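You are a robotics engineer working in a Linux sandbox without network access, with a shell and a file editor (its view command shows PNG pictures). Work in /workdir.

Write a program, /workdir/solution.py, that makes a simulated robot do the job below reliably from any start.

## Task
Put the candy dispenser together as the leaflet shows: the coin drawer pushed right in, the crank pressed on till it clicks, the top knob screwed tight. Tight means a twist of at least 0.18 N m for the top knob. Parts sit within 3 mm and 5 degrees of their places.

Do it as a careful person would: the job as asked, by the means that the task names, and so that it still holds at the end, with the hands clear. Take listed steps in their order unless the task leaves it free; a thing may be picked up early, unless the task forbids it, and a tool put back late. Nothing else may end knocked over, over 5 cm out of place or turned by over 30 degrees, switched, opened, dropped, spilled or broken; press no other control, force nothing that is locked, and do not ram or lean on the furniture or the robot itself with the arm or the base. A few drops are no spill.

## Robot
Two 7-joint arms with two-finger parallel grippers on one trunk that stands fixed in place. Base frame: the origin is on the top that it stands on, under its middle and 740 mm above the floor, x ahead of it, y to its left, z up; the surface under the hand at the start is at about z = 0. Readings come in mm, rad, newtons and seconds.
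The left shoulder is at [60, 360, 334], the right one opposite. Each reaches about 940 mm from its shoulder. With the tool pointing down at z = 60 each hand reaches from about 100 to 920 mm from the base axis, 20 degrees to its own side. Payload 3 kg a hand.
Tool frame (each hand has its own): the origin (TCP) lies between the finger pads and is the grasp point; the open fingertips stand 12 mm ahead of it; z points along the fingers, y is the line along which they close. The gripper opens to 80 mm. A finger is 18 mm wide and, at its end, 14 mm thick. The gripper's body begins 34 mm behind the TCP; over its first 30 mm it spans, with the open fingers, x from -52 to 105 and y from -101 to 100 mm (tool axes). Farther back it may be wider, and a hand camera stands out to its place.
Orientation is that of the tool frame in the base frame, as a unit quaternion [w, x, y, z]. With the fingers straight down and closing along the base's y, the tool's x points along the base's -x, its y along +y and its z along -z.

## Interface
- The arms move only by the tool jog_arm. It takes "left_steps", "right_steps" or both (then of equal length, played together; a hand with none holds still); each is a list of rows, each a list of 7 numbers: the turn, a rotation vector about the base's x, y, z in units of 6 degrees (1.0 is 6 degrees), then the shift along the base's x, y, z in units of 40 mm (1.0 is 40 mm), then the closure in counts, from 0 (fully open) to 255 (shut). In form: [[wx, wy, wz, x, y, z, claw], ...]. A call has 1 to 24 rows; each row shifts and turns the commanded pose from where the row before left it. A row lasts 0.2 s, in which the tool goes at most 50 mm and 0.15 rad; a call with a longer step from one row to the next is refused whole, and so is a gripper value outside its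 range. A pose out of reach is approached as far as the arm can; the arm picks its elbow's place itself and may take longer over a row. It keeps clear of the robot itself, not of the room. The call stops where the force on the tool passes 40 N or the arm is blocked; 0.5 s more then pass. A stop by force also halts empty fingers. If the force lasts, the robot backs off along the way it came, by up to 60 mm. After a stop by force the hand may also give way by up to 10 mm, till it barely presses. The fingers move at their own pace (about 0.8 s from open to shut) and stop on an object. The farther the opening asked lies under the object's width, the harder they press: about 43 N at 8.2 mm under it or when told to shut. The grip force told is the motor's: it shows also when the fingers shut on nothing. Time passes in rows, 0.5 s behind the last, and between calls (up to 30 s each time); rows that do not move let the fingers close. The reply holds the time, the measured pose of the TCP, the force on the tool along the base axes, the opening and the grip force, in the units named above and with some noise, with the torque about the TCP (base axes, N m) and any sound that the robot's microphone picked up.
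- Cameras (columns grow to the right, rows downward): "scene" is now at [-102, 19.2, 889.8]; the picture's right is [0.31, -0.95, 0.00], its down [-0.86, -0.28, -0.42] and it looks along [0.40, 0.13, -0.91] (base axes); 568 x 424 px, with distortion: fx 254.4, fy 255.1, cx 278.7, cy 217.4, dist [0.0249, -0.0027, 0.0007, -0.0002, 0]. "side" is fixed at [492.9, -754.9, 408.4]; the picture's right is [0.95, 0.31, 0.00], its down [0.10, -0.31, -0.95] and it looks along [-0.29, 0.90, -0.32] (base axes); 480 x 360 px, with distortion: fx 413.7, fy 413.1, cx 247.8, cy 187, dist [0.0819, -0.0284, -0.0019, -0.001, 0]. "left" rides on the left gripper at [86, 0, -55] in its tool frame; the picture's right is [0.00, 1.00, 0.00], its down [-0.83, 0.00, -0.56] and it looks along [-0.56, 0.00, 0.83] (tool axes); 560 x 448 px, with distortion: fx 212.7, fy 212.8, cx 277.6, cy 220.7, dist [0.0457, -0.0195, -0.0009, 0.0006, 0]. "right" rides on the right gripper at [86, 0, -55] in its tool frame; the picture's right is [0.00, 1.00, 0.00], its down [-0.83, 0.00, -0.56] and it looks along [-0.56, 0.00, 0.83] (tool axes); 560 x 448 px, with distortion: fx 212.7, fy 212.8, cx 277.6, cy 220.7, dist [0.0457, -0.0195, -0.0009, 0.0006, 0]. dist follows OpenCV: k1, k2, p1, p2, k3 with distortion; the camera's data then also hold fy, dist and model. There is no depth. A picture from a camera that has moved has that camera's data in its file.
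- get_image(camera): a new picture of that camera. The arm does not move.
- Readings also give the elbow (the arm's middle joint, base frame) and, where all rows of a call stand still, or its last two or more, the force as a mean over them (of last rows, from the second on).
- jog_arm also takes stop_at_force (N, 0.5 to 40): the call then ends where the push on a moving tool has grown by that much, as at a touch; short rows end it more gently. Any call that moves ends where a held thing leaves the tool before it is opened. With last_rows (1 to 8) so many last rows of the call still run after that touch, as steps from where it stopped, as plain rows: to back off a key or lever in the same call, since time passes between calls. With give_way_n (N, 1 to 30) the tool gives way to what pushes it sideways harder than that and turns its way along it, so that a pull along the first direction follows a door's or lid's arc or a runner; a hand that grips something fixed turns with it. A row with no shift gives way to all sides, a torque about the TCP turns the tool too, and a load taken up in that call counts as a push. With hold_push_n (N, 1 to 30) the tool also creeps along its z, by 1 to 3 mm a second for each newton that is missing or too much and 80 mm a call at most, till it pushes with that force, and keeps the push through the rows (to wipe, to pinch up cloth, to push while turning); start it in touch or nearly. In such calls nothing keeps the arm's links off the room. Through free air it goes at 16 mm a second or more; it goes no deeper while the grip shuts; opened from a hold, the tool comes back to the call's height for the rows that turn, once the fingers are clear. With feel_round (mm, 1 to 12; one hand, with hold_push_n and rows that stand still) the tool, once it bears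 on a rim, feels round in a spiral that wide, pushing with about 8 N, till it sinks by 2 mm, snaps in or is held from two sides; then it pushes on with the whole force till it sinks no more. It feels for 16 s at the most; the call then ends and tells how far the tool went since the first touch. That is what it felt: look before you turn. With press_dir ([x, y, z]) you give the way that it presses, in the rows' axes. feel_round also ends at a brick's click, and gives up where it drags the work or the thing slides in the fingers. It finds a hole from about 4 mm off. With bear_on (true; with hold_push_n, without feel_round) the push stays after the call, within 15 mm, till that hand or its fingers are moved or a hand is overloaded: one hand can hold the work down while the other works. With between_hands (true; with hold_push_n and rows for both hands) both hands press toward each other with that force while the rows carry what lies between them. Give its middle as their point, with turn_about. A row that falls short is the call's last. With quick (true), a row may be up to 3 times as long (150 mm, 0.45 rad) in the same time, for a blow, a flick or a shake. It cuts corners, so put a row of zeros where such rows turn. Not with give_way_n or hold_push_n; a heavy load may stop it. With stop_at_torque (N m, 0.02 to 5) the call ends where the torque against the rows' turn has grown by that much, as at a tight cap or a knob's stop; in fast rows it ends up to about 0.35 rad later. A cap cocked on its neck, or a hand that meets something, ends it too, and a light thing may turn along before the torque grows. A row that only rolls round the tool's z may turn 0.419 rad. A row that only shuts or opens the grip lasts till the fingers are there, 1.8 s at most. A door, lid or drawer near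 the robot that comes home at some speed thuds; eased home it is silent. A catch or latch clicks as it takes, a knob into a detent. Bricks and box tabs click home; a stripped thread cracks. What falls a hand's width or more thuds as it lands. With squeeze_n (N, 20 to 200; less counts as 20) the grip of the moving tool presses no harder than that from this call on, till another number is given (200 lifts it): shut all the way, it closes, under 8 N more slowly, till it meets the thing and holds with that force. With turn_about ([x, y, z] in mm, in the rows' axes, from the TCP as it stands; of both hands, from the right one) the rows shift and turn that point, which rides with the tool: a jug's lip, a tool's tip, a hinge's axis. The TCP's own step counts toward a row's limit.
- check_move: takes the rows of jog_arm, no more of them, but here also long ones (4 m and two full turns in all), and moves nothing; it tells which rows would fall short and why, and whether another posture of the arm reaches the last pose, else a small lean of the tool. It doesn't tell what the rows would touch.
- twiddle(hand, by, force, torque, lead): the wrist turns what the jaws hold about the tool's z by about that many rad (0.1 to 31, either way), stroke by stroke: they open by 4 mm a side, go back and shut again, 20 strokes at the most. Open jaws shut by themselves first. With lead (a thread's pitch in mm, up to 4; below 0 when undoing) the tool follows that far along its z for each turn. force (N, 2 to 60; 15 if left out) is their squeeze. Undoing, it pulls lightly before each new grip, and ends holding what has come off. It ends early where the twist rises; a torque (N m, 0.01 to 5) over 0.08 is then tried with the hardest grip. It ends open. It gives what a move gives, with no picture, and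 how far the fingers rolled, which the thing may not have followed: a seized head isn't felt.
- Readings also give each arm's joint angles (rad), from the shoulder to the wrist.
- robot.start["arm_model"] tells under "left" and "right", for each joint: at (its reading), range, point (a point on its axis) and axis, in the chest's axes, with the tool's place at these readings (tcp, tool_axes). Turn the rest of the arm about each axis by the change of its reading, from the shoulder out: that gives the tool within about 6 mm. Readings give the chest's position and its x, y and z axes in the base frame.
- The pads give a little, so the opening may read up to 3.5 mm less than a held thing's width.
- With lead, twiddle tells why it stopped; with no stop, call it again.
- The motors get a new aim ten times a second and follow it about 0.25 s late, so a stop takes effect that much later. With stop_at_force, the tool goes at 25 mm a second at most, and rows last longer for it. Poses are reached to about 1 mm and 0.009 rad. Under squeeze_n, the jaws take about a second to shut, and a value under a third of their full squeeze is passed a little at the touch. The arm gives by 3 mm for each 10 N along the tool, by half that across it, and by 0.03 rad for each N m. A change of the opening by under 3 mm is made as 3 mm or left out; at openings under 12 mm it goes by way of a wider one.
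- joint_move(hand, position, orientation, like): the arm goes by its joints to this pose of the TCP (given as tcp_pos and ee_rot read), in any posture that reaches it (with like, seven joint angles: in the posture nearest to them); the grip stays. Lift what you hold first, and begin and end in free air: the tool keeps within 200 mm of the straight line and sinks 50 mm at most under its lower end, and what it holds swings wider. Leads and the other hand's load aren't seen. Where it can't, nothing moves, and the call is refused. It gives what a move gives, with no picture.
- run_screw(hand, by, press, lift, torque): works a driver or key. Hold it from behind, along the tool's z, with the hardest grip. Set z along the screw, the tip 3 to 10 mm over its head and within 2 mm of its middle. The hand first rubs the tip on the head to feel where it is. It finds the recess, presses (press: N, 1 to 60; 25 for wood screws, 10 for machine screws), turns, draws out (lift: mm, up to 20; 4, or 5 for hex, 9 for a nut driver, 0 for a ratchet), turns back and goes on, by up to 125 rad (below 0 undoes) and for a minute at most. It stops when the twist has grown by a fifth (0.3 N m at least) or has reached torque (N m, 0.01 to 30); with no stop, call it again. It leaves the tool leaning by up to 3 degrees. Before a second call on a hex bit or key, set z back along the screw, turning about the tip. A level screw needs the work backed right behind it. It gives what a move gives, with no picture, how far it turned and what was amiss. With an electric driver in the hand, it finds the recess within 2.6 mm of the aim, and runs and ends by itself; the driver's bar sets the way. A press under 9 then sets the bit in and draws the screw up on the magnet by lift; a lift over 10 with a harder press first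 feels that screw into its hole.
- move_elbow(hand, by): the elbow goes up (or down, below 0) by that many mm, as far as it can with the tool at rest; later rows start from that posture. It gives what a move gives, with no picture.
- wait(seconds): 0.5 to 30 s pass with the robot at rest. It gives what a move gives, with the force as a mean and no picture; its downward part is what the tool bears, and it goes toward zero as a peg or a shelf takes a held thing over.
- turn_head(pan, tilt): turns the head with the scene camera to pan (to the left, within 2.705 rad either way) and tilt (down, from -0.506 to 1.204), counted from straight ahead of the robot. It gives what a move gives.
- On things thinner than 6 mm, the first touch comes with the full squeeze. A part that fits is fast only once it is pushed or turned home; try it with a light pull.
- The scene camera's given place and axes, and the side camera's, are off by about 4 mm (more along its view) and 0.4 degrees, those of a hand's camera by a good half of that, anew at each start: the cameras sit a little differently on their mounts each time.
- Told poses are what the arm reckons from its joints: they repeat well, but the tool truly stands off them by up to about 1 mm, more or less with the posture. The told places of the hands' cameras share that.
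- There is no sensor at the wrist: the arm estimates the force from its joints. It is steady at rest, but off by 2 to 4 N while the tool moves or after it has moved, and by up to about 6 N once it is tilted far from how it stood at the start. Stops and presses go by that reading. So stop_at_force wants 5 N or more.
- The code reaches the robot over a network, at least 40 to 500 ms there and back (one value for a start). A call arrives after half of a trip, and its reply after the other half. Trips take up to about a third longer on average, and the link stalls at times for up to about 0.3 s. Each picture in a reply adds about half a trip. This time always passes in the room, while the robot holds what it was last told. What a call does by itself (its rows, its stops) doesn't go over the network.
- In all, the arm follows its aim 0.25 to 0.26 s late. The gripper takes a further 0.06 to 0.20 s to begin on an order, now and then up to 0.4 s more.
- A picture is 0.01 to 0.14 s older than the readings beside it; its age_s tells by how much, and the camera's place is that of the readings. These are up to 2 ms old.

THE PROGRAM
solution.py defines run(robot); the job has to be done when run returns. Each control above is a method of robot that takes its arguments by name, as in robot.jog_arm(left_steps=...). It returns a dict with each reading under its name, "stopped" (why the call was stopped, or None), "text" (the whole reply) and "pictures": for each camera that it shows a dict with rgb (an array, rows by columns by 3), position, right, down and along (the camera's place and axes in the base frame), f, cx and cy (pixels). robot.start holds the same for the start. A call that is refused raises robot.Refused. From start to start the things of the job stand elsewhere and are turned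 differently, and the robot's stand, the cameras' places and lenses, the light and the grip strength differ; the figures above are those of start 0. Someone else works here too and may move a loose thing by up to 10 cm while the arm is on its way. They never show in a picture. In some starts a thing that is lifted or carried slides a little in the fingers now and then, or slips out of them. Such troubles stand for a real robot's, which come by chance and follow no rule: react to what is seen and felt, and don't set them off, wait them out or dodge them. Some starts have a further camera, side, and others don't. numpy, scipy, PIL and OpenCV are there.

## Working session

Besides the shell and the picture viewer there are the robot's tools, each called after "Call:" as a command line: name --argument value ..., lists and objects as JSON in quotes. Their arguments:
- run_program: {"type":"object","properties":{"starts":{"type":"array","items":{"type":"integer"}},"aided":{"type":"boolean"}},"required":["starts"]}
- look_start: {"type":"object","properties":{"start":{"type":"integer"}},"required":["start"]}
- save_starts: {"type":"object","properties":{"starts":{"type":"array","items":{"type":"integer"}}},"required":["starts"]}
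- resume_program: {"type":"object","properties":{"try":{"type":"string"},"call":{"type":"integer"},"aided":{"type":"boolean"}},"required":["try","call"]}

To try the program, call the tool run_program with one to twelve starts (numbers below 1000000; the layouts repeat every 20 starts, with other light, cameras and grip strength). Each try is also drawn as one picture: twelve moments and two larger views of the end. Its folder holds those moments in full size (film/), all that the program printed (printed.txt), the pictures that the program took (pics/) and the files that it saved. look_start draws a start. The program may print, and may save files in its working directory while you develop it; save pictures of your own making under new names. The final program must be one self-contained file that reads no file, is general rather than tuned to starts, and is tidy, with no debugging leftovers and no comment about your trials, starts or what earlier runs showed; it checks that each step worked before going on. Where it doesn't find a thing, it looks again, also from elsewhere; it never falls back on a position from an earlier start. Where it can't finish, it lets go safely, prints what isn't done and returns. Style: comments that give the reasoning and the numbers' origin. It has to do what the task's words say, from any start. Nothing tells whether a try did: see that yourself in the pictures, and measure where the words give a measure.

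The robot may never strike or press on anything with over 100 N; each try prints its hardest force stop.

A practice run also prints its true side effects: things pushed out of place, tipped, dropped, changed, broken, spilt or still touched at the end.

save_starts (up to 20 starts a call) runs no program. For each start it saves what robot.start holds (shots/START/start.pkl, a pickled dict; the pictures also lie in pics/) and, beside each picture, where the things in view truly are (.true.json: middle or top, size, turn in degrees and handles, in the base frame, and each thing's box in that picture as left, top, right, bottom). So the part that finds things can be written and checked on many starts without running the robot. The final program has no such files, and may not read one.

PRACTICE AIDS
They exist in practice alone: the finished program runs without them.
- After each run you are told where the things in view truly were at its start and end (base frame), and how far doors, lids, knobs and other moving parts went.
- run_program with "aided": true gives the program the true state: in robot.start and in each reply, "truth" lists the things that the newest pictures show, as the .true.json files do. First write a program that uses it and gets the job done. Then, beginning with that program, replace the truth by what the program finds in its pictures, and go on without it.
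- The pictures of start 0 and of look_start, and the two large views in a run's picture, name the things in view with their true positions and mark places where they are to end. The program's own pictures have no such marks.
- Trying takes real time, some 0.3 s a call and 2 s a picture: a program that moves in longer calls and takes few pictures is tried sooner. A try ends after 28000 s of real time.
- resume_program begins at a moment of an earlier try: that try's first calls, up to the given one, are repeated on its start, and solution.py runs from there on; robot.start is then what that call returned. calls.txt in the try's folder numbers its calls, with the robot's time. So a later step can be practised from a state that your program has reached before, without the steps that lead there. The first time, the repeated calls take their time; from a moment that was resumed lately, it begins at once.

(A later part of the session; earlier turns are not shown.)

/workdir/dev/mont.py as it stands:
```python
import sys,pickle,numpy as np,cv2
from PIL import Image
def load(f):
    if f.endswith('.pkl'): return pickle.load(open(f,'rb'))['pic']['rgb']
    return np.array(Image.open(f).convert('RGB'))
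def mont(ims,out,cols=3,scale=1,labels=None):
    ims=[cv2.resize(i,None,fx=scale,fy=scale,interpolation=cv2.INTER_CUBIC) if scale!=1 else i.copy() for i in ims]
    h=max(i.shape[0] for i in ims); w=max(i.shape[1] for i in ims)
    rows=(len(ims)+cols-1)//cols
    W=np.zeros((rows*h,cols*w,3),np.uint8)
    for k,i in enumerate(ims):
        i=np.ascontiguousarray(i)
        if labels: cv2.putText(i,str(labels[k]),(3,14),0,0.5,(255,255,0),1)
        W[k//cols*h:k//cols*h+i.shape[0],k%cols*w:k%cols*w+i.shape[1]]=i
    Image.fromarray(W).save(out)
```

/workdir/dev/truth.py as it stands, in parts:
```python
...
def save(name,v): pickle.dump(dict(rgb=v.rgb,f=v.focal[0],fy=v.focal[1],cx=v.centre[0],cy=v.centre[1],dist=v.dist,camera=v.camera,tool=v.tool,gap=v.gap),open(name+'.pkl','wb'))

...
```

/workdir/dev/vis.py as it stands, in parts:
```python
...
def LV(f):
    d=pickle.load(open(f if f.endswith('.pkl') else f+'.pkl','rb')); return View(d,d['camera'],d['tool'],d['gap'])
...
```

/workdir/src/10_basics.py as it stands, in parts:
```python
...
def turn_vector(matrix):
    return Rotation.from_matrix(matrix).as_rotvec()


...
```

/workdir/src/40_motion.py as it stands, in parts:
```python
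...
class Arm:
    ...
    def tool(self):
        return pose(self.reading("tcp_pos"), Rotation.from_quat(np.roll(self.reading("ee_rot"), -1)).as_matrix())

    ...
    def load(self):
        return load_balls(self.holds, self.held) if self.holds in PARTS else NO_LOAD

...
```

```bash
cd /workdir && cat src/60_survey.py src/70_grips.py src/75_plans.py
```

```text
# ---------------------------------------------------------------------------
# Looking over the table
# ---------------------------------------------------------------------------

EYE_HEIGHT = 445.0   # from here a hand's camera covers about 900 x 550 mm, at 2 mm a pixel
FIRST_VIEWS = ((380.0, -470.0), (380.0, 470.0), (380.0, 150.0), (380.0, -150.0))
FURTHER_VIEWS = ((230.0, -190.0), (230.0, 190.0), (560.0, 300.0), (560.0, -300.0), (200.0, 600.0), (200.0, -600.0))


def title_of(name):
    return PARTS[name].title if name in PARTS else name


def view_from(rig, place, heading=math.pi):
    """A picture straight down from above `place`, clearest towards `heading`; None if no arm gets there."""
    eye = np.array([*place[:2], EYE_HEIGHT])
    offsets = np.array([0, 1, -1, 2, -2, 3, -3, 4, -4, 6]) * 30 * DEG
    tools = [tool_pose([0.0, 0.0, 0.0], heading + offset, 34 * DEG) for offset in offsets]   # the camera's own slant
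    plans = rig.plans([[shifted(tool, eye - (tool @ MOUNT)[:3, 3])] for tool in tools],
                      [arm for arm in rig.arms if not arm.holds], gap=80.0, load=NO_LOAD, blocks=rig.blocks())
    for plan in plans:
        plan.cost += 0.6 * abs(offsets[plan.index]) + 0.002 * np.linalg.norm((plan.arm.chain.points[1] - eye)[:2])
    try:
        arm = rig.begin(plans).arm
    except Trouble:
        return None
    if np.linalg.norm((arm.other.tool[:3, 3] - eye)[:2]) < 480.0:
        rig.park(arm.other)
    arm.grip(80.0)
    return arm.look()


def square_up(views, guess):
    """The base's pose from a rough place, but for which of its sides is the front."""
    fits = [fit(views, square_edges, pose(guess[:3, 3], spin(angle * DEG)), [15.0, 15.0, 0.0, 0.0, 0.0, 0.2],
                reach=(14, 9, 6, 4, 2.5, 1.5, 1.5)) for angle in (0, 22, 45, 67)]
    return max(fits, key=lambda found: found.support)


def redness(views, side):
    """How red that side of the base is where the front has its chrome plate; None if it does not show."""
    points = carry(side, [(57.0, y, z) for y in range(-20, 21, 5) for z in range(42, 86, 5)])
    red = seen = 0.0
    for view in views:
        pixels = view.pixels(points)
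        weight = np.maximum(unit(view.eye - points) @ side[:3, 0] - 0.1, 0.0) * view.inside(pixels) * ~view.hidden(points)
        red += (weight * view.sample(pixels[None], colour_kinds(view)["red"])[0]).mean()
        seen += weight.mean()
    return red / seen if seen > 0.05 else None


def find_front(rig, views):
    """Turn the base's frame to its front, the one side that is not red. Sides that do not show are looked at."""
    sides = [rig.places["base"] @ twin for twin in spins(4)]
    looked = []
    while True:
        reds = [redness(views, side) for side in sides]
        unseen = [k for k, red in enumerate(reds) if red is None]
        fronts = [k for k, red in enumerate(reds) if red is not None and red < 0.5] or unseen
        log("front", reds)  #DBG
        if len(fronts) == 1:
            rig.places["base"] = sides[fronts[0]]
            return
        # The side away from the robot is the easier one to get before.
        left = sorted(set(fronts) - set(looked), key=lambda k: -sides[k][0, 0])
        if not left:
            raise Trouble("the base's front does not show")
        looked.append(left[0])
        view = view_from(rig, carry(sides[left[0]], 190.0 * AHEAD), bearing(-sides[left[0]][:3, 0]))
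        views = views + [view] * (view is not None)


def locate(rig, views, names, bounds=WORKSPACE):
    """Note the places of those things that show clearly. Gives the best guesses for the others."""
    maps = Maps(views, bounds)
    maps.hide(rig.fixed)
    if rig.table is None:
        rig.table = maps.table()
    maps.hide([row for name in rig.places if name not in names for row in rig.blocks_of(name)])
    allowed, doubts = rig.on_table(maps.cells, 10.0), {}
    for name in (name for name in PATTERNS if name in names):
        found = maps.find(name, allowed)
        log("find", name, found.support, at=(name, found.frame))  #DBG
        if found.support < CLEAR[name]:
            doubts[name] = found.frame
            continue
        rig.places[name] = square_up(views, found.frame).frame if name == "base" else found.frame
        maps.hide(rig.blocks_of(name))
    return doubts


def search(rig, names, first):
    """Find these things from above the places `first`; then from above the best guesses, and from all over the table."""
    views, visited, missing = [], [], list(names)
    further = [place for place in FIRST_VIEWS + FURTHER_VIEWS if place not in first]
    next_places = list(first)
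    while missing:
        if not next_places:
            raise Trouble(f"the {title_of(missing[0])} is not to be found")
        visited += next_places
        views += [view for view in (view_from(rig, place) for place in next_places) if view]
        doubts = locate(rig, views, missing) if views else dict.fromkeys(missing)
        missing = list(doubts)
        guesses = [tuple(frame[:2, 3]) for frame in doubts.values() if frame is not None and len(visited) < 16]
        guesses = [place for place in guesses if min(math.dist(place, other) for other in visited) > 70.0]
        next_places, further = (guesses[:1], further) if guesses else (further[:2], further[2:])
    if "base" in names:
        find_front(rig, views)


def find_again(rig, name):
    search(rig, [name], [tuple(rig.missing[name][:2])])
    del rig.missing[name]


def check_place(rig, view, name):
    """From above a part, see that it is still there, and that nothing tall has been put in the hand's way."""
    middle = rig.places[name][:3, 3]
    bounds = middle[:2] + np.array([[-190.0], [190.0]])
    near = [other for other in {name, "globe"} & set(rig.places) if apart(rig.places[other], rig.places[name])[0] < 300.0]
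    before = dict(rig.places)
    locate(rig, [view], near, bounds)
    moved = [other for other in near if apart(before[other], rig.places[other])[0] > 14.0]
    rig.places = before | {other: rig.places[other] for other in moved}
    if moved:
        raise Trouble(f"the {title_of(moved[0])} has been moved")


def measure_base(rig, views):
    """The base's pose from close views."""
    spread, reach = [5.0, 5.0, 0.7, 0.0, 0.0, 0.1], (9, 6, 4, 2.5, 1.5, 1.5)
    found = fit(views, base_edges, rig.places["base"], spread, reach)
    if found.support < 0.45:
        found = best_fit(views, base_edges, rig.places["base"], spread, apart_by=7.0, reach=reach)
    log("base", found.support, found.count, at=("base", found.frame))  #DBG
    if found.support < 0.25 or found.count < 40:
        rig.missing["base"] = rig.places["base"][:3, 3]
        raise Trouble("the base is not where it was")
    rig.places["base"] = shifted(found.frame, -found.frame[2, 3] * UP)   # its height is known better than it is seen
    return rig.places["base"]


def survey(rig):
    """Find out where the hands' cameras truly sit, and where everything is."""
    for arm in rig.arms:
        arm.mount = true_mount(rig.reply["pictures"][arm.name], arm.gap).frame
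    for arm in rig.arms:
        arm.follow(shifted(overhead(arm.tool), 70.0 * UP))
    search(rig, list(PATTERNS), FIRST_VIEWS)


# ---------------------------------------------------------------------------
# How each part is held, and the way that it takes to its seat
# ---------------------------------------------------------------------------

HOVER = 65.0   # mm over a grip from which the hand's camera has the whole part in view
ROD_OPENING = 44.0
LEANS = (-33 * DEG, 53 * DEG)   # beyond these, the camera or the hand's back meets the table


class Grip:
    """The tool's pose in the part's frame, the opening to come with, and the width between the pads."""

    def __init__(self, tool, opening, width, cost=0.0):
        self.tool, self.opening, self.width, self.cost = tool, opening, width, cost


def over(point, floor, heading, lean):
    """A tool pose above `point` whose fingers' lowest corner (9 x 12.3 mm from the TCP) is at height `floor`."""
    return tool_pose([*point, floor + 12.3 * math.cos(lean) + 9.0 * abs(math.sin(lean))], heading, lean)


def crank_grips(frame):
    """Across the ends of its bar, so that the pads line it up. The leans are those that it has on the pin."""
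    grips, middle = [], carry(frame, 21.3 * AHEAD)
    for twin in PARTS["crank"].twins:
        for lean in (33, 41, 60):
            tool = frame @ twin @ tool_pose([0.0, 0.0, 0.0], math.pi, lean * DEG)
            if tool[2, 2] < 0.0 and LEANS[0] < math.asin(tool[2, 0]) < LEANS[1]:
                tool = over(middle[:2], max(middle[2] - 11.0, 1.2), bearing(tool[:3, 0]), math.asin(tool[2, 0]))
                grips.append(Grip(inverse(frame) @ tool, 70.0, 46.0))
    return grips


def round_grips(name, leans):
    """Rings are taken by their wall: they are wider than the jaws open, and the gasket would squash."""
    radius, floor, opening, width = {
        "wheel": (0.0, 10.5, 50.0, 22.0), "guard": (0.0, 4.0, 50.0, 22.0), "gasket": (44.5, 1.2, 32.0, 7.0),
        "globe": (0.0, 99.4, 80.0, 66.0), "ring": (37.6, 4.0, 30.0, 6.0), "dome": (0.0, 16.5, 56.0, 27.0),
        "knob": (0.0, 8.0, 56.0, 27.0)}[name]
    headings = (-90, 90) if radius else range(0, 120, 15) if name in ("wheel", "guard") else (0,)
    return [Grip(over((radius, 0.0), floor, heading * DEG, lean * DEG), opening, width)
            for heading in headings for lean in leans]


def seating_grips(name, frame):
    """The grips with which the part, lying at `frame`, can be brought to its seat.

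    The rod is longer than the fingers. With a lean of over 45 degrees it passes between the
    hand's body and its camera, so whatever has to go far down the rod is held that way.
    """
    if name == "drawer":
        return [Grip(over((19.0, 0.0), 1.8, math.pi, 45 * DEG), 44.0, 15.0)]
    if name == "crank":
        return crank_grips(frame)
    return round_grips(name, (47,) if name in ("wheel", "guard", "gasket") else (0,))


def fetching_grips(name, frame):
    """The grips that are good enough to move the part to another place on the table."""
    leans = (-27, -14, 0, 15, 30, 42, 51)
    if name == "drawer":     # by its handle, across its tray, or by its back wall
        holds = [((17.0, 0.0), 1.8, 0, 44.0, 15.0), ((-20.0, 0.0), 3.0, 0, 80.0, 58.0), ((-53.0, 0.0), 6.0, 90, 24.0, 3.0)]
    elif name == "crank":    # by the ends of its bar, or across one of them
        middle, _, height = carry(resting(frame), 21.3 * AHEAD)
        holds = [((middle, 0.0), max(height - 9.0, 1.2), 0, 70.0, 46.0)]
        holds += [((middle, side * 19.0), max(height - 9.0, 1.2), 90, 40.0, 13.0) for side in (-1, 1)]
    else:
        return round_grips(name, leans)
    to_part = inverse(resting(frame))
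    return [Grip(to_part @ over(point, floor, (heading + side) * DEG, lean * DEG), opening, width, cost=0.4 * k)
            for k, (point, floor, heading, opening, width) in enumerate(holds) for side in (0, 180) for lean in leans
            # Fingers on the drawer's handle must not lean over its front plate.
            if not (name == "drawer" and k == 0 and lean * math.cos(side * DEG) > 16)]


def resting(frame):
    """The same height and tilt, but at the origin, with the y axis (which is level) along y."""
    return pose(frame[2, 3] * UP, spin(math.pi / 2 - bearing(frame[:3, 1])) @ frame[:3, :3])


# How high over its seat a part is let go: where the rod would reach the hand, or a finger the base.
LET_GO = {"wheel": 72.0, "guard": 56.0, "gasket": 2.5, "globe": 0.0, "ring": 3.0, "dome": 0.0, "knob": 0.0}


def route(name):
    """The part's poses in the base's frame, from where it waits while the base is measured to where it is let go."""
    seat = PARTS[name].seat
    if name == "drawer":   # the hand's back would meet the base on the last 22 mm
        return [shifted(seat, [66.0, 0.0, 35.0]), shifted(seat, [66.0, 0.0, -seat[2, 3]]),
                shifted(seat, 60.0 * AHEAD), shifted(seat, 22.0 * AHEAD)]
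    if name == "crank":
        return [shifted(seat, 50.0 * AHEAD), shifted(seat, 16.0 * AHEAD), seat]
    return [shifted(seat, (ROD_TOP + 20.0 - seat[2, 3]) * UP), shifted(seat, LET_GO[name] * UP)]


def pick_ways(tool):
    """Straight down to a grip or, for a leaning hand, also along its fingers, under what overhangs."""
    hover, back = shifted(tool, HOVER * UP), tool @ pose(-170.0 * UP)
    ways = [[overhead(hover), overhead(hover), hover, tool]]
    if tool[2, 2] > -0.95:
        ways.append([overhead(back), back, tool @ pose(-HOVER * UP), tool])
    return ways


def lookouts(tool, base):
    """Two poses beside `tool` from which the camera sees the rod past the load, from ways 90 degrees apart."""
    camera = tool @ MOUNT
    ahead = level(bearing(camera[:3, 2]))
    shift = (base[:3, 3] - camera[:3, 3]) * [1.0, 1.0, 0.0] - 50.0 * ahead
    return [shifted(tool, shift + side * 52.0 * np.cross(UP, ahead)) for side in (-1, 1)]


def rod_tools(base, leans):
    """Tool poses on the rod. At this height its end stays 12 mm short of the hand's body."""
    return [tool_pose(carry(base, 246.0 * UP), heading * DEG, lean * DEG)
            for heading in range(0, 360, 30) for lean in leans]


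def pushing_tool(base, out):
    """The pose at which the shut fingertips touch the drawer's handle while it is `out` mm short of home."""
    return base @ shifted(PARTS["drawer"].seat, (22.6 + out) * AHEAD) @ seating_grips("drawer", None)[0].tool


def seat_way(name, base, twin, held):
    """The tool's way when it holds the part at `held` and sets it turned by `twin`."""
    tools = [base @ stop @ twin @ inverse(held) for stop in route(name)]
    if name not in ("drawer", "crank"):
        tools = lookouts(tools[0], base) + tools
    return [overhead(tools[0], load_balls(name, held)), *tools]


# ---------------------------------------------------------------------------
# Choosing the arm, the grip and, where need be, a better place for a part
# ---------------------------------------------------------------------------

def grouped(grips):
    """The grips that come with the same opening, so that they can be planned together."""
    return [[grip for grip in grips if grip.opening == opening] for opening in {grip.opening for grip in grips}]


def pick_plans(rig, name, frame, grips, arms=None):
    """Plans that come down on the part at `frame`, the best first. Each tells its grip."""
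    twins = [pose()] if name == "crank" else PARTS[name].twins
    found = []
    for group in grouped(grips):
        offers = [(way, grip) for grip in group for twin in twins for way in pick_ways(frame @ twin @ grip.tool)]
        for plan in rig.plans([way for way, _ in offers], arms, gap=group[0].opening, load=NO_LOAD,
                              blocks=rig.blocks((name,))):
            plan.grip = offers[plan.index][1]
            plan.cost += plan.grip.cost
            found.append(plan)
    return sorted(found, key=lambda plan: plan.cost)


def holding_plans(rig, work, base):
    """Plans for the other arm to take the rod while the arm of `work` is on the last stretch of its way."""
    swept = [work.arm.balls(joints) for joints in work.path[-3:]]
    worker = tuple(np.concatenate(column) for column in zip(*swept))
    ways = [[overhead(tool @ pose(-60.0 * UP)), tool @ pose(-60.0 * UP), tool] for tool in rod_tools(base, (-25, 0, 30))]
    return work.arm.other.plans(ways, ROD_OPENING, NO_LOAD, rig.blocks(("base", "crank")), worker, rig.base_blocks(base))


def seat_plans(rig, name, base, held, width, arms=None):
    """Plans that bring the part, held at `held`, to its seat. Each tells how the part is turned there."""
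    twins = PARTS[name].twins
    found = rig.plans([seat_way(name, base, twin, held) for twin in twins], arms, gap=width + 16.0,
                      load=load_balls(name, held), blocks=rig.blocks((name, "base")), tall=rig.base_blocks(base))
    for plan in found:
        plan.twin = twins[plan.index]
    if name == "crank":
        found = [plan for arm in rig.arms for plan in [plan for plan in found if plan.arm is arm][:3]]
        for plan in found:
            plan.cost += min((hold.cost for hold in holding_plans(rig, plan, base)), default=math.inf)
        found = sorted((plan for plan in found if plan.cost < math.inf), key=lambda plan: plan.cost)
    return found


def seating_costs(rig, name, frame, base):
    """What it costs to seat the part, for each pair of an arm and a grip that can do it."""
    costs = {}
    for grip in seating_grips(name, frame):
        for plan in seat_plans(rig, name, base, inverse(grip.tool), grip.width)[::-1]:
            costs[plan.arm, grip] = plan.cost
    return costs


def direct_plans(rig, name, frame, costs):
    """Plans that pick the part up at `frame` such that it can be seated without a change of grip."""
    found = []
    for arm in rig.arms:
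        for plan in pick_plans(rig, name, frame, [grip for user, grip in costs if user is arm], [arm]):
            plan.cost += costs[arm, plan.grip]
            found.append(plan)
    return sorted(found, key=lambda plan: plan.cost)


def free_spots(rig, name, near, reserved):
    """Places on the table with room round them and within easy reach, the best first."""
    spots = np.array([(x, y, 0.0) for x in range(170, 620, 30) for y in range(-540, 541, 30)])
    spots = spots[rig.on_table(spots, 90.0)]
    blocks = rig.blocks((name,)) + rig.fixed + list(reserved)
    size = np.max(np.linalg.norm(PARTS[name].balls[:, :2], axis=1) + PARTS[name].balls[:, 3])
    for_part = room_left(spots[:, None] + 5 * UP, np.array([size]), blocks)
    for_hand = room_left(spots[:, None] + 90 * UP, np.zeros(1), blocks, enough=190.0)
    reach = np.min([np.linalg.norm((spots - arm.chain.points[1])[:, :2], axis=1) for arm in rig.arms], 0)
    merit = (np.minimum(for_part, 50.0) + 0.6 * np.minimum(for_hand, 190.0) - 0.5 * np.maximum(400.0 - reach, 0.0)
             - 0.04 * np.linalg.norm(spots[:, :2] - near[:2], axis=1))
    chosen = []
    for k in np.argsort(-merit):
        if for_part[k] > 18.0 and all(np.linalg.norm(spots[k] - spot) > 65.0 for spot in chosen):
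            chosen.append(spots[k])
    return chosen[:14]


def turns_on_table(name, frame, spot):
    """The poses in which the part can be laid down at that spot, as it lies now but turned."""
    count = 12 if name in ("drawer", "crank") else 1
    return [shifted(twin @ resting(frame), spot) for twin in spins(count)]


def fetch_plans(rig, name, frame, costs, reserved=()):
    """Plans that pick the part up to lay it where a direct plan works. Each tells that pose."""
    picks = {}
    for plan in pick_plans(rig, name, frame, fetching_grips(name, frame)):
        picks.setdefault((plan.arm, plan.grip), plan)
    picks = [plan for arm in rig.arms for plan in [plan for plan in picks.values() if plan.arm is arm][:4]]
    found = []
    for tried, spot in enumerate(free_spots(rig, name, frame[:3, 3], reserved) if picks else []):
        for goal in turns_on_table(name, frame, spot):
            onward = direct_plans(rig, name, goal, costs)
            for pick in picks if onward else []:
                for plan in pick_plans(rig, name, goal, [pick.grip], [pick.arm])[:1]:
                    option = Plan(pick.arm, pick.index, pick.way, pick.path, pick.cost + plan.cost + onward[0].cost)
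                    option.grip, option.goal = pick.grip, goal
                    found.append(option)
        if found and min(plan.cost for plan in found) < min(pick.cost for pick in picks) + 1.0 + 0.7 * tried:
            break
    return sorted(found, key=lambda plan: plan.cost)
```

```bash
cd /workdir && cat src/80_steps.py src/85_front.py src/87_stack.py src/90_run.py
```

```text
# ---------------------------------------------------------------------------
# Taking a part, laying it down, and moving the base
# ---------------------------------------------------------------------------

def measure_lying(name, views, guess):
    """The pose of a part on the table: only its place and its turn about the upright are open."""
    rest, edges = resting(guess), PARTS[name].edges
    to_part = inverse(rest)
    turns = 0.2 if len(PARTS[name].twins) < 24 else 0.0
    found = best_fit(views, lambda eye, up: edges(carry(to_part, eye), rest[2, :3]).placed(rest), guess @ to_part,
                     [6.0, 6.0, 0.02, 0.0, 0.0, turns], reach=(9, 6, 4, 2.5, 1.5, 1.5))
    return Fit(found.frame @ rest, found.support, found.count)


def measure_held(arm, view):
    """Where the part sits in the hand. Between flat pads it can slide along them and turn about their line."""
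    edges, held, to_part = PARTS[arm.holds].edges, arm.held, inverse(arm.held)

    def shape(eye, up):
        return edges(carry(to_part, eye), to_part[:3, :3] @ up).placed(held)

    spread = [1.5, 0.3, 1.5, 0.01, 0.03, 0.01]
    found = fit([view], shape, view.tool, spread, reach=(4, 2.5, 1.5, 1.5))
    starts = [(x, 0.0, z, 0.0, swing, 0.0) for x, z, swing in (
        (4, 0, 0), (-4, 0, 0), (0, 4, 0), (0, -3, 0), (0, 8, 0), (0, 0, 0.15), (0, 0, -0.15), (0, 0, 0.35), (0, 0, -0.35))]
    slid = max((fit([view], shape, nudged(view.tool, np.array(start)), 3 * np.array(spread)) for start in starts),
               key=lambda other: other.support)
    log("in hand", arm.holds, arm.gap, *[(round(f.support, 2), f.count, (inverse(view.tool) @ f.frame)[:3, 3], turn_vector((inverse(view.tool) @ f.frame)[:3, :3]) / DEG) for f in (found, slid)], at=(arm.holds, view.tool @ held))  #DBG
    if slid.support > found.support + 0.15:
        found = slid
    return inverse(view.tool) @ found.frame @ held


def check_grip(arm, view):
    """Follow a small slide of the part in the fingers; after a large one, its way must be planned anew."""
    held, arm.held = arm.held, measure_held(arm, view)
    if any(np.greater(apart(held, arm.held), (6.0, 0.1))):
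        raise Trouble("it slid in the fingers")


def come_down(arm, tool, back=UP):
    """Go on to a pose against the way `back`, the last stretch by feel; gives how far short of it something was met."""
    arm.advance(shifted(tool, 26.0 * unit(back)), pace=1.5 * SLOW, rest=1)
    arm.way_back.insert(0, arm.tool)
    short = arm.creep(tool, force=8.0, pace=2.5)
    if not short and apart(arm.tool, tool)[0] > 0.7:
        arm.settle(tool)
    return short


def shut_on(rig, arm, name, grip, tool):
    """Shut the jaws on a part for which `tool` is the exact pose.

    They line it up between them, so the hand's small error counts only along the pads.
    """
    error = inverse(arm.tool) @ tool
    arm.held = pose(error[:3, 3] * [1.0, 0.0, 1.0], turn(turn_vector(error[:3, :3]) * ASIDE)) @ inverse(grip.tool)
    if not arm.seize(name, grip.width):
        raise Trouble("the jaws did not shut on it")
    del rig.places[name], rig.missing[name]


def take(rig, name, plans):
    """Pick the part up by the best of the plans, after a close look. Gives that plan."""
    plan = rig.begin(plans)
    arm, (top, above, hover, tool) = plan.arm, plan.way
    log("take", name, arm.name, "lean", round(math.asin(tool[2, 0]) / DEG), "cost", plan.cost)  #DBG
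    arm.set_gap(plan.grip.opening)
    arm.follow(top, rest=2)
    check_place(rig, arm.look(), name)
    rig.missing[name] = rig.places[name][:3, 3]
    arm.advance(above)
    arm.advance(hover, rest=2)
    found = measure_lying(name, [arm.look()], rig.places[name])
    log("lying", name, found.support, found.count, at=(name, found.frame))  #DBG
    if found.support < 0.3:
        raise Trouble("it is not where it was")
    back, tool = (hover - tool)[:3, 3], found.frame @ inverse(rig.places[name]) @ tool
    rig.places[name] = arm.came_from = found.frame
    if come_down(arm, tool, back) > 1.0:
        raise Trouble("a finger met something on the way down")
    shut_on(rig, arm, name, plan.grip, tool)
    arm.back_off()
    return plan


def lay_down(rig, arm, goals):
    """Lay what the hand holds on the table, at the first of these poses that it can get to."""
    name = arm.holds
    twins = [pose()] if name == "crank" else PARTS[name].twins
    offers = (rig.plans([way for twin in twins for way in pick_ways(goal @ twin @ inverse(arm.held))], [arm],
                        gap=arm.gap + 20.0, load=NO_LOAD, blocks=rig.blocks()) for goal in goals)
    _, above, hover, tool = rig.begin(next(filter(None, offers), [])).way
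    arm.advance(above)
    arm.advance(hover)
    if come_down(arm, shifted(tool, 0.5 * UP), (hover - tool)[:3, 3]) > 14.0:
        raise Trouble("something lies where it was to be laid down")
    rig.places[name] = tool @ arm.held
    arm.release()
    arm.back_off()


def put_back(rig, arm):
    """Lay what the hand holds where it came from, or else on any free spot."""
    name, frame = arm.holds, arm.came_from
    spots = free_spots(rig, name, frame[:3, 3], Station(rig.places["base"], [], 0.0).reserved(rig))
    goals = [goal for spot in spots for goal in turns_on_table(name, frame, spot)]
    lay_down(rig, arm, [frame] * (rig.setbacks < 3) + goals)


def move_part(rig, name, costs, reserved=()):
    """Lay the part where it can be picked up with a grip that seats it."""
    plan = take(rig, name, fetch_plans(rig, name, rig.places[name], costs, reserved))
    lay_down(rig, plan.arm, [plan.goal])


def pick_up(rig, name):
    """Take the part with a grip that can seat it. Gives the arm."""
    for _ in range(3):
        costs = seating_costs(rig, name, rig.places[name], rig.places["base"])
        plans = direct_plans(rig, name, rig.places[name], costs)
        if plans:
            return take(rig, name, plans).arm
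        if costs:
            move_part(rig, name, costs)
        else:
            place_base(rig)
    raise Trouble("no grip on it would bring it to its seat")


def carry_base(rig, goal):
    """Take the base by its rod and set it down at `goal`."""
    plan = rig.begin(carrying_plans(rig, goal))
    arm, (top, tool, lifted, arrived, end, above_end), planned = plan.arm, plan.way, rig.places["base"]
    arm.set_gap(ROD_OPENING)
    arm.follow(top, rest=2)
    shift = (measure_base(rig, [arm.look()]) - planned)[:3, 3]
    rig.missing["base"] = planned[:3, 3]
    come_down(arm, shifted(tool, shift))
    if not arm.seize("base", 6.0):
        raise Trouble("the jaws did not shut on the base's rod")
    arm.way_back, rig.missing["base"] = [], goal[:3, 3]
    arm.settle(shifted(lifted, shift), pace=SLOW / 2)   # the arm gives under its weight
    arm.follow(arrived, pace=1.5 * SLOW, rest=1)
    arm.follow(end, pace=CREEP)
    rig.places["base"] = goal
    arm.release()
    arm.back_off()
    find_again(rig, "base")   # it may have turned in the grip


def place_base(rig):
    """See that the base stands where the hands can get at its front and over its rod."""
    for content in (5.0, 9.0, 14.0):
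        station = best_station(rig, content)
        if station is None:
            return
        for name in station.hindering:
            move_part(rig, name, seating_costs(rig, name, rig.places[name], station.frame), station.reserved(rig))
        if any(np.greater(apart(station.frame, rig.places["base"]), (10.0, 0.1))):
            carry_base(rig, station.frame)


# ---------------------------------------------------------------------------
# The drawer and the crank
# ---------------------------------------------------------------------------

def come_before(rig, plan):
    """Come down before the base's front to the second pose of the plan, with a look from above and one from there."""
    arm, planned = plan.arm, rig.places["base"]
    arm.follow(plan.way[0], rest=2)
    move = measure_base(rig, [arm.past_load(arm.look())]) @ inverse(planned)
    arm.advance(move @ plan.way[1], pace=BRISK, rest=2)
    view = arm.look()
    measure_base(rig, [arm.past_load(view)])
    return view


def hold_base(rig, work):
    """Press the base down by its rod with the other hand: alone, it slides at about 8 N."""
    plan = rig.begin(holding_plans(rig, work, rig.places["base"]))
    arm, (_, hover, tool) = plan.arm, plan.way
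    log("holder", arm.name, "lean", round(math.asin(tool[2, 0]) / DEG), plan.cost)  #DBG
    arm.set_gap(ROD_OPENING)
    arm.follow(plan.way[0])
    if come_down(arm, tool, (hover - tool)[:3, 3]) > 3.0 or not arm.seize("base", 6.0):
        raise Trouble("the other hand did not get hold of the rod")
    arm.jog([arm.row()] * 8, hold_push_n=25.0, press_dir=[0.0, 0.0, -1.0], bear_on=True)


def clear_out(rig):
    """Take the hands away from the work. One that holds the base waits till the other is off the front."""
    for arm in rig.arms:
        if arm.other.holds == "base" and arm.way_back:
            arm.follow(arm.way_back[0], pace=SLOW)
    for arm in sorted(rig.arms, key=lambda arm: -arm.tool[2, 3]):
        if arm.holds == "base":
            arm.holds = None
            arm.grip(ROD_OPENING)
        busy = arm.way_back and arm.other.way_back
        arm.back_off()
        if busy:
            rig.park(arm)


def insert_drawer(rig, arm):
    """Feed the drawer into its slot as far as the hand can go."""
    grip = seating_grips("drawer", None)[0]
    come_before(rig, rig.begin(seat_plans(rig, "drawer", rig.places["base"], arm.held, arm.gap, [arm])))
    waiting = list(arm.way_back)

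    # The slot leaves a millimetre. Gripped anew on the table before it, the drawer is level and at a known height.
    doorstep = rig.places["base"] @ route("drawer")[1]
    if come_down(arm, shifted(doorstep @ inverse(arm.held), 0.7 * UP)) > 20.0:
        raise Trouble("something lies before the base")
    rig.places["drawer"], rig.missing["drawer"] = doorstep, doorstep[:3, 3]
    arm.release()
    view = arm.look()
    lying = measure_lying("drawer", [view], doorstep)
    log("doorstep", lying.support, (inverse(doorstep) @ lying.frame)[:3, 3], at=("drawer", lying.frame))  #DBG
    base = measure_base(rig, [view.past(load_balls("drawer", doorstep))])
    tool = doorstep @ pose((inverse(doorstep) @ lying.frame)[0, 3] * AHEAD) @ grip.tool
    if apart(arm.tool, tool)[0] > 1.5:
        arm.settle(tool)
    shut_on(rig, arm, "drawer", grip, tool)

    # It is aimed at the middle of the slot's play; after a setback, a little beside that.
    aside, rise = ((0.0, 0.7), (0.0, 0.7), (0.0, 1.6), (0.9, 0.7), (-0.9, 0.7), (0.0, 0.0))[rig.setbacks % 6]
    before, deep = (base @ shifted(stop, [0.0, aside, rise]) @ inverse(arm.held) for stop in route("drawer")[2:])
    arm.follow(shifted(arm.tool, (before - arm.tool)[2, 3] * UP), pace=SLOW / 2)
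    arm.settle(before)
    arm.way_back = [before] + waiting
    short = arm.creep(deep, pace=1.3)
    shoved = apart(base, measure_base(rig, [arm.past_load(arm.look())]))[0]
    log("deep", short, shoved, at=("drawer", arm.tool @ arm.held))  #DBG
    if short + shoved > 12.0:
        raise Trouble("it did not go into its slot")
    arm.release()
    rig.built.append("drawer")
    arm.back_off()


def push_drawer(rig):
    """Push the drawer home with the shut fingertips, and measure how far it went."""
    start, end = pushing_tool(rig.places["base"], 40.0), pushing_tool(rig.places["base"], 0.0)
    plan = rig.begin(rig.plans([[overhead(start), start, end]], gap=0.0, load=NO_LOAD,
                               blocks=rig.blocks(("base",)), tall=rig.base_blocks(rig.places["base"])))
    arm = plan.arm
    arm.set_gap(0.0)
    come_before(rig, plan)
    if rig.setbacks:
        hold_base(rig, plan)
    arm.settle(pushing_tool(rig.places["base"], 36.0))
    arm.way_back.insert(0, arm.tool)
    # Pushed 5 mm too far, the base yields: it slides, and the drawer is sure to be at its stop.
    arm.creep(pushing_tool(rig.places["base"], -5.0), force=30.0 if rig.setbacks else 15.0)
    base = measure_base(rig, [arm.look()])
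    out = (arm.tool - pushing_tool(base, 0.0))[:3, 3] @ base[:3, 0]
    log("out", out, arm.force, at=("drawer", base @ PARTS["drawer"].seat))  #DBG
    clear_out(rig)
    if abs(out) > 2.5:
        raise Trouble("it did not go right in")


def press_crank(rig, arm):
    """Press the crank onto its pin till it clicks, while the other hand holds the base."""
    plan = rig.begin(seat_plans(rig, "crank", rig.places["base"], arm.held, arm.gap, [arm]))
    come_before(rig, plan)
    hold_base(rig, plan)
    view = arm.look()
    base = measure_base(rig, [arm.past_load(view)])
    check_grip(arm, view)
    before, seat = (base @ stop @ plan.twin @ inverse(arm.held) for stop in route("crank")[1:])
    inward = -base[:3, 0]
    arm.settle(before)
    arm.way_back.insert(0, before)
    rig.sounds = ""
    # The catch is met 1.2 mm short of home; a touch long before that is the pin's end.
    short = arm.creep(shifted(seat, 3.0 * inward), force=8.0, pace=1.0) - 3.0
    log("on pin", short, at=("crank", arm.tool @ arm.held))  #DBG
    if short > 4.5:
        arm.jog([arm.row()] * 8, hold_push_n=12.0, feel_round=4.0, press_dir=inward.tolist())
        short = (seat - arm.tool)[:3, 3] @ inward
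        log("felt round", short, at=("crank", arm.tool @ arm.held))  #DBG
    for force in (14.0, 22.0, 30.0, 38.0):
        if short < 4.5 and not rig.clicked():
            arm.feel((4.0 + 0.3 * force) * inward, force, pace=0.7)   # the arm gives by 0.3 mm a newton
            log("push", force, rig.clicked())  #DBG
    if not rig.clicked():
        raise Trouble("it did not click")
    arm.release()
    rig.built.append("crank")
    arm.way_back[0] = shifted(arm.tool, -40.0 * inward)
    clear_out(rig)


# ---------------------------------------------------------------------------
# The parts that go over the rod
# ---------------------------------------------------------------------------

THREADED = ("wheel", "guard", "dome", "knob")   # their bores leave the rod 0.3 mm a side
THREAD_START = 264.5                            # the knob's height when it is set on; tight, it is 5.5 turns lower


def sight_rod(rig, arm, plan):
    """Look at the base and the held part from both lookouts. Gives the base's frame, moved to where the rod's end is."""
    views = []
    for lookout in plan.way[1:3]:
        arm.follow(lookout, pace=BRISK, rest=2)
        views.append(arm.look())
    clear = [arm.past_load(view) for view in views]
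    base = measure_base(rig, clear)
    bottom = 260.0 if "dome" in rig.built else 232.0
    rod = fit(clear, lambda eye, up: rod_edges(eye, up, bottom), base, [1.5, 1.5, 0.0, 0.0, 0.0, 0.0], (4, 2.5, 1.5, 1.5))
    log("rod", (rod.frame - base)[:3, 3], rod.support, rod.count)  #DBG
    check_grip(arm, views[-1])
    return rod.frame if rod.support > 0.3 else base


def stack(rig, arm):
    """Bring the part down over the rod, and let it go."""
    name = arm.holds
    plan = rig.begin(seat_plans(rig, name, rig.places["base"], arm.held, arm.gap, [arm]))
    base = sight_rod(rig, arm, plan)
    seat = PARTS[name].seat @ plan.twin
    last = THREAD_START if name == "knob" else seat[2, 3] + LET_GO[name]

    def tool_at(height):
        return shifted(base @ seat, (height - seat[2, 3]) * UP) @ inverse(arm.held)

    arm.follow(tool_at(ROD_TOP + 20.0), pace=BRISK)
    if name in THREADED:
        arm.settle(tool_at(ROD_TOP + 4.0))
        height = ROD_TOP - 10.0 + arm.creep(tool_at(ROD_TOP - 10.0), pace=1.0)
        log("threading", height, at=(name, arm.tool @ arm.held))  #DBG
        if height > ROD_TOP - 1.7:
            raise Trouble("its bore missed the rod")
        short = 0.0 if name == "knob" else arm.creep(tool_at(last), force=8.0, pace=2.0 if name == "dome" else 4.0)
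    else:
        arm.follow(tool_at(last + 20.0), pace=1.5 * SLOW, rest=2)
        view = arm.look()
        if name != "ring":   # which goes on the globe, not on the base
            base = measure_base(rig, [arm.past_load(view)])
        check_grip(arm, view)
        arm.settle(tool_at(last + 10.0))
        short = arm.creep(tool_at(last))
    log("down", short, at=(name, arm.tool @ arm.held))  #DBG
    if short > 3.0 and name not in ("wheel", "guard"):   # these two slide down the rod by themselves
        raise Trouble("it stopped short of its seat")
    arm.release()
    rig.built.append(name)
    if name != "knob":
        arm.follow(shifted(arm.tool, 65.0 * UP), pace=BRISK, rest=2, gently=16.0)
        check_seat(rig, name, [arm.look()])
    arm.back_off()


def check_seat(rig, name, views):
    seat = rig.places["base"] @ PARTS[name].seat
    found = fit(views, PARTS[name].edges, seat, [1.5, 1.5, 3.0, 0.03, 0.03, 0.2 if name in ("wheel", "guard") else 0.0])
    change = inverse(seat) @ found.frame
    log("seated", name, change[:3, 3], turn_vector(change[:3, :3]) / DEG, found.support, found.count, at=(name, seat))  #DBG


def tighten_knob(rig):
    """Screw the knob down, and twist it to twice the torque that is asked for. The base would turn at 0.6 N m."""
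    grip = seating_grips("knob", None)[0]
    plan = rig.begin(seat_plans(rig, "knob", rig.places["base"], inverse(grip.tool), grip.width))
    arm, views = plan.arm, []
    arm.set_gap(grip.width + 18.0)
    arm.follow(plan.way[0], rest=2)
    base = measure_base(rig, [arm.look()])
    come_down(arm, base @ pose(THREAD_START * UP) @ plan.twin @ grip.tool)
    for by, torque in [(12.0, 0.2)] * 5 + [(1.2, 0.4)]:
        if torque > 0.2 or "twist" not in (rig.reply["stopped"] or ""):
            rig.call("twiddle", hand=arm.name, by=by, force=40.0, torque=torque, lead=1.0)
            log("twiddle", torque, rig.reply["fingers rolled"], rig.reply["stopped"], arm.tool[:3, 3], at=("knob", base @ PARTS["knob"].seat))  #DBG
    arm.set_gap(arm.gap)
    arm.grip(grip.width + 18.0)
    arm.follow(shifted(arm.tool, 50.0 * UP), pace=BRISK, rest=2, gently=16.0)
    check_seat(rig, "knob", [arm.look()])
    arm.way_back = []
    arm.back_off()


# ---------------------------------------------------------------------------
# The job
# ---------------------------------------------------------------------------

TRIES = 7   # for each step


def put_on(rig, name):
    if name not in rig.built:
        arm = next((arm for arm in rig.arms if arm.holds == name), None) or pick_up(rig, name)
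        {"drawer": insert_drawer, "crank": press_crank}.get(name, stack)(rig, arm)


def recover(rig):
    """After a setback: get the hands clear, and find what may have moved."""
    for arm in rig.arms:
        if not arm.holds and arm.claw == 255.0:
            arm.release()
    clear_out(rig)
    for arm in rig.arms:
        # A part gets a second chance in the same grip; then it is taken anew.
        if arm.holds and (rig.setbacks % 2 == 0 or "base" in rig.missing):
            put_back(rig, arm)
    for name in sorted(rig.missing):
        find_again(rig, name)


def persist(rig, step):
    """Do a step, if need be in several tries."""
    for rig.setbacks in range(TRIES):
        try:
            if rig.setbacks:
                recover(rig)
            return step(rig)
        except (Trouble, rig.robot.Refused) as trouble:
            log("SETBACK", trouble)  #DBG
            reason = trouble
    raise Trouble(reason)


def run(robot):
    rig = Rig(robot)
    steps = [("looking over the table", survey), ("placing the base", place_base)]
    for name, part in PARTS.items():
        steps.append((f"putting on the {part.title}", lambda rig, name=name: put_on(rig, name)))
        if name == "drawer":
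            steps.append(("pushing the drawer home", push_drawer))
    steps.append(("tightening the knob", tighten_knob))
    try:
        while steps:
            log("STEP", steps[0][0])  #DBG
            persist(rig, steps[0][1])
            del steps[0]
        print("The candy dispenser is put together.")
    except Trouble as trouble:
        print(f"Not done: {', '.join(title for title, _ in steps)}. It failed because {trouble}.")
        rig.setbacks = 0
        recover(rig)
    log("END")  #DBG
```

```bash
cd /workdir && cat dev/log.py dev/vis.py build.sh; tail -40 runs/026_start116/calls.txt | cut -c1-200 | head -0; grep -n "" runs/026_start116/calls.txt | sed -n 40,80p | cut -c1-220; ls runs/026_start116 runs/026_start116/pics | head -80
```

```text
import pickle,time
np.set_printoptions(precision=1,suppress=True,linewidth=200)
NAMES={'candy dispenser base':'base','coin drawer':'drawer','dispenser crank':'crank','dispensing wheel':'wheel','guard plate':'guard','globe gasket':'gasket','dispenser globe':'globe','top ring':'ring','dispenser dome':'dome','top knob':'knob','leaflet':'leaflet'}
MID=dict(base=[3,0,134],drawer=[-14,0,11],crank=[14,0,0],wheel=[0,0,11],guard=[0,0,9],gasket=[0,0,4.7],globe=[0,0,52.5],ring=[0,0,5.5],dome=[0,0,14],knob=[0,0,13],leaflet=[0,0,133])
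_S=dict(T={},n=0,rig=None,t0=time.process_time(),stamp={})
def log(*a,at=None):
    g=_S['rig']; s=' '.join('%.2f'%x if isinstance(x,(float,np.floating)) else str(x) for x in a)
    if at and at[1] is not None and at[0] in _S['T']:
        n,F=at; t=_S['T'][n]; d=np.array(t['centre'])-carry(F,MID[n])
        s+=' | true-est %s'%d
        if n in('base','drawer','crank','wheel','guard'): s+=' yaw %.0f'%(wrap(t['yaw']*DEG-(90*DEG if n in('base','drawer','crank') else 0)-bearing(F[:3,1])+90*DEG,(120 if n in('wheel','guard') else 180 if n=='crank' else 360)*DEG)/DEG)
        if _S['stamp'][n]!=_S['n']: s+=' (old)'
    print('%4.0f/%3.0f v%d'%(g.reply.get('clock',0) if g else 0,time.process_time()-_S['t0'],_S['n']),s,flush=True)
def _take(r):
    for t in r.get('truth',[]): _S['T'][NAMES[t['name']]]=t; _S['stamp'][NAMES[t['name']]]=_S['n']
_init=Rig.__init__
def _i(s,robot): _init(s,robot); _S['rig']=s; _take(robot.start)
Rig.__init__=_i
def _picture(s,cam):
    r=s.robot.get_image(camera=cam); _S['n']+=1; _take(r); return r['pictures'][cam]
Rig.picture=_picture
_call=Rig.call
def _c(s,name,**k):
    try: _call(s,name,**k)
    finally:
        if s.reply.get('truth'): _take(s.reply)
        for l in s.reply['text'].split('\n'):
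            if l.startswith('heard') or 'felt' in l or ('stopped' in l and 'as much as was asked' not in l and 'twist' not in l): log('   >',l[:200])
Rig.call=_c
_look=Arm.look
def _l(s):
    v=_look(s); g=s.rig
    pickle.dump(dict(rgb=v.rgb,f=v.focal[0],fy=v.focal[1],cx=v.centre[0],cy=v.centre[1],dist=v.dist,camera=v.camera,tool=v.tool,gap=v.gap,holds=s.holds,held=s.held,places=dict(g.places),built=list(g.built),T={k:t for k,t in _S['T'].items() if _S['stamp'][k]==_S['n']},other=s.other.balls(),table=g.table),open('v%03d.pkl'%_S['n'],'wb'))
    return v
Arm.look=_l
import sys,glob,pickle,json; sys.path.insert(0,'/workdir/dev')
from mont import mont
for _f in sorted(glob.glob('/workdir/src/*.py')): exec(compile(open(_f).read(),_f,'exec'))
np.set_printoptions(precision=2,suppress=True,linewidth=200)
def draw(view,shape,frame,size=None,scale=4,hide=True,flip=True,extra=()):
    e=shape(carry(inverse(frame),view.eye),frame[2,:3]).placed(frame)
    if hide: e=e.only(~view.hidden(e.point))
    px=view.pixels(e.point); px=px[view.inside(px)]
    if len(px)==0: px=np.array([view.centre])
    c=(px.min(0)+px.max(0))/2; r=max((px.max(0)-px.min(0)).max()/2*1.2,20)
    S=size or int(2*r*scale); s=S/(2*r)
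    M=np.array([[s,0,S/2-s*c[0]],[0,s,S/2-s*c[1]]])
    im=cv2.warpAffine(view.rgb,M,(S,S),flags=cv2.INTER_CUBIC)
    for p in px@M[:,:2].T+M[:,2]: cv2.circle(im,(int(p[0]*16),int(p[1]*16)),16,(0,255,255),-1,cv2.LINE_AA,4)
    return im[::-1,::-1].copy() if flip else im
def told(pic): return pose(pic['position'],Rotation.from_matrix(np.array([pic['right'],pic['down'],pic['along']]).T).as_matrix())
def LV(f):
    d=pickle.load(open(f if f.endswith('.pkl') else f+'.pkl','rb')); return View(d,d['camera'],d['tool'],d['gap'])
def plane(v,o,a,b,ar,br,s,grid=None):
    u=np.arange(ar[0],ar[1],s); w=np.arange(br[1],br[0],-s)
    P=np.asarray(o,float)+u[None,:,None]*np.asarray(a,float)+w[:,None,None]*np.asarray(b,float)
    m=v.pixels(P).astype(np.float32)
    im=cv2.remap(v.rgb,m[...,0],m[...,1],cv2.INTER_CUBIC)
    im=(255*(im/255.)**0.6).astype(np.uint8)
    if grid:
        ov=im.copy()
        for g in np.arange(np.ceil(ar[0]/grid)*grid,ar[1],grid):
            X=int(round((g-ar[0])/s)); cv2.line(ov,(X,0),(X,im.shape[0]),(0,255,255),1)
        for g in np.arange(np.ceil(br[0]/grid)*grid,br[1],grid):
            Y=int(round((br[1]-g)/s)); cv2.line(ov,(0,Y),(im.shape[1],Y),(0,255,255),1)
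        im=cv2.addWeighted(im,0.75,ov,0.25,0)
        for g in np.arange(np.ceil(ar[0]/grid/2)*grid*2,ar[1],grid*2): cv2.putText(im,'%g'%g,(int((g-ar[0])/s)-8,im.shape[0]-4),0,0.35,(255,255,0),1)
        for g in np.arange(np.ceil(br[0]/grid/2)*grid*2,br[1],grid*2): cv2.putText(im,'%g'%g,(0,int((br[1]-g)/s)+4),0,0.35,(255,255,0),1)
    return im
def side(v,c,ar,br,s,grid=5):
    d=np.asarray(c,float)-v.eye; a=level(bearing(d)-math.pi/2); return plane(v,c,a,UP,ar,br,s,grid)
def zoom(v,c,r,S=400):
    px=v.pixels(np.asarray(c,float)); k=S/(2*r*v.focal[0]/((np.asarray(c)-v.eye)@v.camera[:3,2]))
    M=np.array([[-k,0,S/2+k*px[0]],[0,-k,S/2+k*px[1]]]); im=cv2.warpAffine(v.rgb,M,(S,S),flags=cv2.INTER_CUBIC); return (255*(im/255.)**0.7).astype(np.uint8)
def log(*a,at=None):
    if VERB: print('   ',*['%.2f'%x if isinstance(x,(float,np.floating)) else x for x in a],flush=True)
import os; VERB=os.environ.get('V')
#!/bin/bash
cd /workdir; cat src/*.py "$@" > solution.py; python3 -c "import ast;ast.parse(open('solution.py').read())"
40:40 86.6 s jog_arm
41:41 86.6 s get_image
42:42 89.3 s joint_move
43:43 89.4 s check_move
44:44 90.1 s jog_arm
45:45 90.2 s get_image
46:46 98.3 s joint_move
47:47 101.2 s joint_move
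48:48 101.3 s check_move
49:49 102.5 s jog_arm
50:50 102.5 s get_image
51:51 104.5 s jog_arm
52:52 106.1 s jog_arm
53:53 106.2 s get_image
54:54 108.0 s jog_arm
55:55 111.0 s jog_arm
56:56 112.7 s jog_arm
57:57 117.0 s jog_arm
58:58 119.8 s joint_move
59:59 121.8 s joint_move
60:60 121.9 s check_move
61:61 123.1 s jog_arm
62:62 123.1 s get_image
63:63 126.6 s jog_arm
64:64 126.7 s get_image
65:65 127.9 s jog_arm
66:66 130.9 s jog_arm
67:67 132.0 s jog_arm
68:68 133.2 s jog_arm
69:69 134.3 s jog_arm
70:70 135.5 s jog_arm
71:71 136.9 s jog_arm
72:72 137.0 s get_image
73:73 138.3 s jog_arm
74:74 142.1 s jog_arm
75:75 143.6 s joint_move
76:76 143.7 s check_move
77:77 145.0 s jog_arm
78:78 145.1 s get_image
79:79 148.8 s joint_move
80:80 148.8 s check_move
runs/026_start116:
calls.txt
film
film.png
pics
printed.txt
solution.py
v001.pkl
v002.pkl
v003.pkl
v004.pkl
v005.pkl
v006.pkl
v007.pkl
v008.pkl
v009.pkl
v010.pkl
v011.pkl
v012.pkl
v013.pkl
v014.pkl
v015.pkl
v016.pkl
v017.pkl
v018.pkl
v019.pkl
v020.pkl
v021.pkl
v022.pkl
v023.pkl
v024.pkl
v025.pkl
v026.pkl
v027.pkl
v028.pkl
v029.pkl
v030.pkl
v031.pkl

runs/026_start116/pics:
000_left.json
000_left.png
000_right.json
000_right.png
000_scene.json
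000_scene.png
000_side.json
000_side.png
007_right.json
007_right.png
011_left.json
011_left.png
016_left.json
016_left.png
022_right.json
022_right.png
027_right.json
027_right.png
051_left.json
051_left.png
056_left.json
056_left.png
062_left.json
062_left.png
066_left.json
066_left.png
077_left.json
077_left.png
080_left.json
080_left.png
089_left.json
089_left.png
096_left.json
096_left.png
101_left.json
101_left.png
103_left.json
103_left.png
109_left.json
109_left.png
```

```bash
cd /workdir && cat > /tmp/a.py <<'E'
exec(open('/workdir/dev/vis.py').read())
ims=[]
for n in (9,11,12,15):
    f='/workdir/runs/026_start116/v%03d.pkl'%n
    v=LV(f); d=pickle.load(open(f,'rb'))
    print(n,v.tool[:3,3],v.gap,turn_vector(v.tool[:3,:3]), None if d['held'] is None else (v.tool@d['held'])[:3,3], {k:(t['centre'],t['yaw']) for k,t in d['T'].items() if k in('drawer','base')})
    ims.append(cv2.resize(v.rgb[::-1,::-1],None,fx=1.4,fy=1.4))
from PIL import Image
Image.fromarray(np.vstack([np.hstack(ims[:2]),np.hstack(ims[2:])])).save('/tmp/a.png')
E
python3 /tmp/a.py
```

```text
9 [263.8 467.1  63.4] 43.9 [ 1.2  -2.1   0.49] None {'base': ([410.0, 65.0, 134.0], 106.0), 'drawer': ([222.0, 404.0, 11.0], 144.0)}
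11 [540.4 101.6  62.4] 15.4 [ 0.32 -2.32  0.13] [522.2   96.56  45.83] {'base': ([410.0, 65.0, 134.0], 106.0), 'drawer': ([512.0, 94.0, 70.0], 105.0)}
12 [542.3 103.7  18.7] 33.1 [ 0.33 -2.33  0.14] [524.37  98.43   1.9 ] {'base': ([410.0, 65.0, 134.0], 106.0), 'drawer': ([512.0, 95.0, 11.0], 106.0)}
15 [541.2  99.2  81.6] 43.6 [ 0.21 -2.35  0.08] [522.82  95.94  64.78] {'base': ([410.0, 65.0, 134.0], 106.0), 'drawer': ([512.0, 94.0, 11.0], 106.0)}
```

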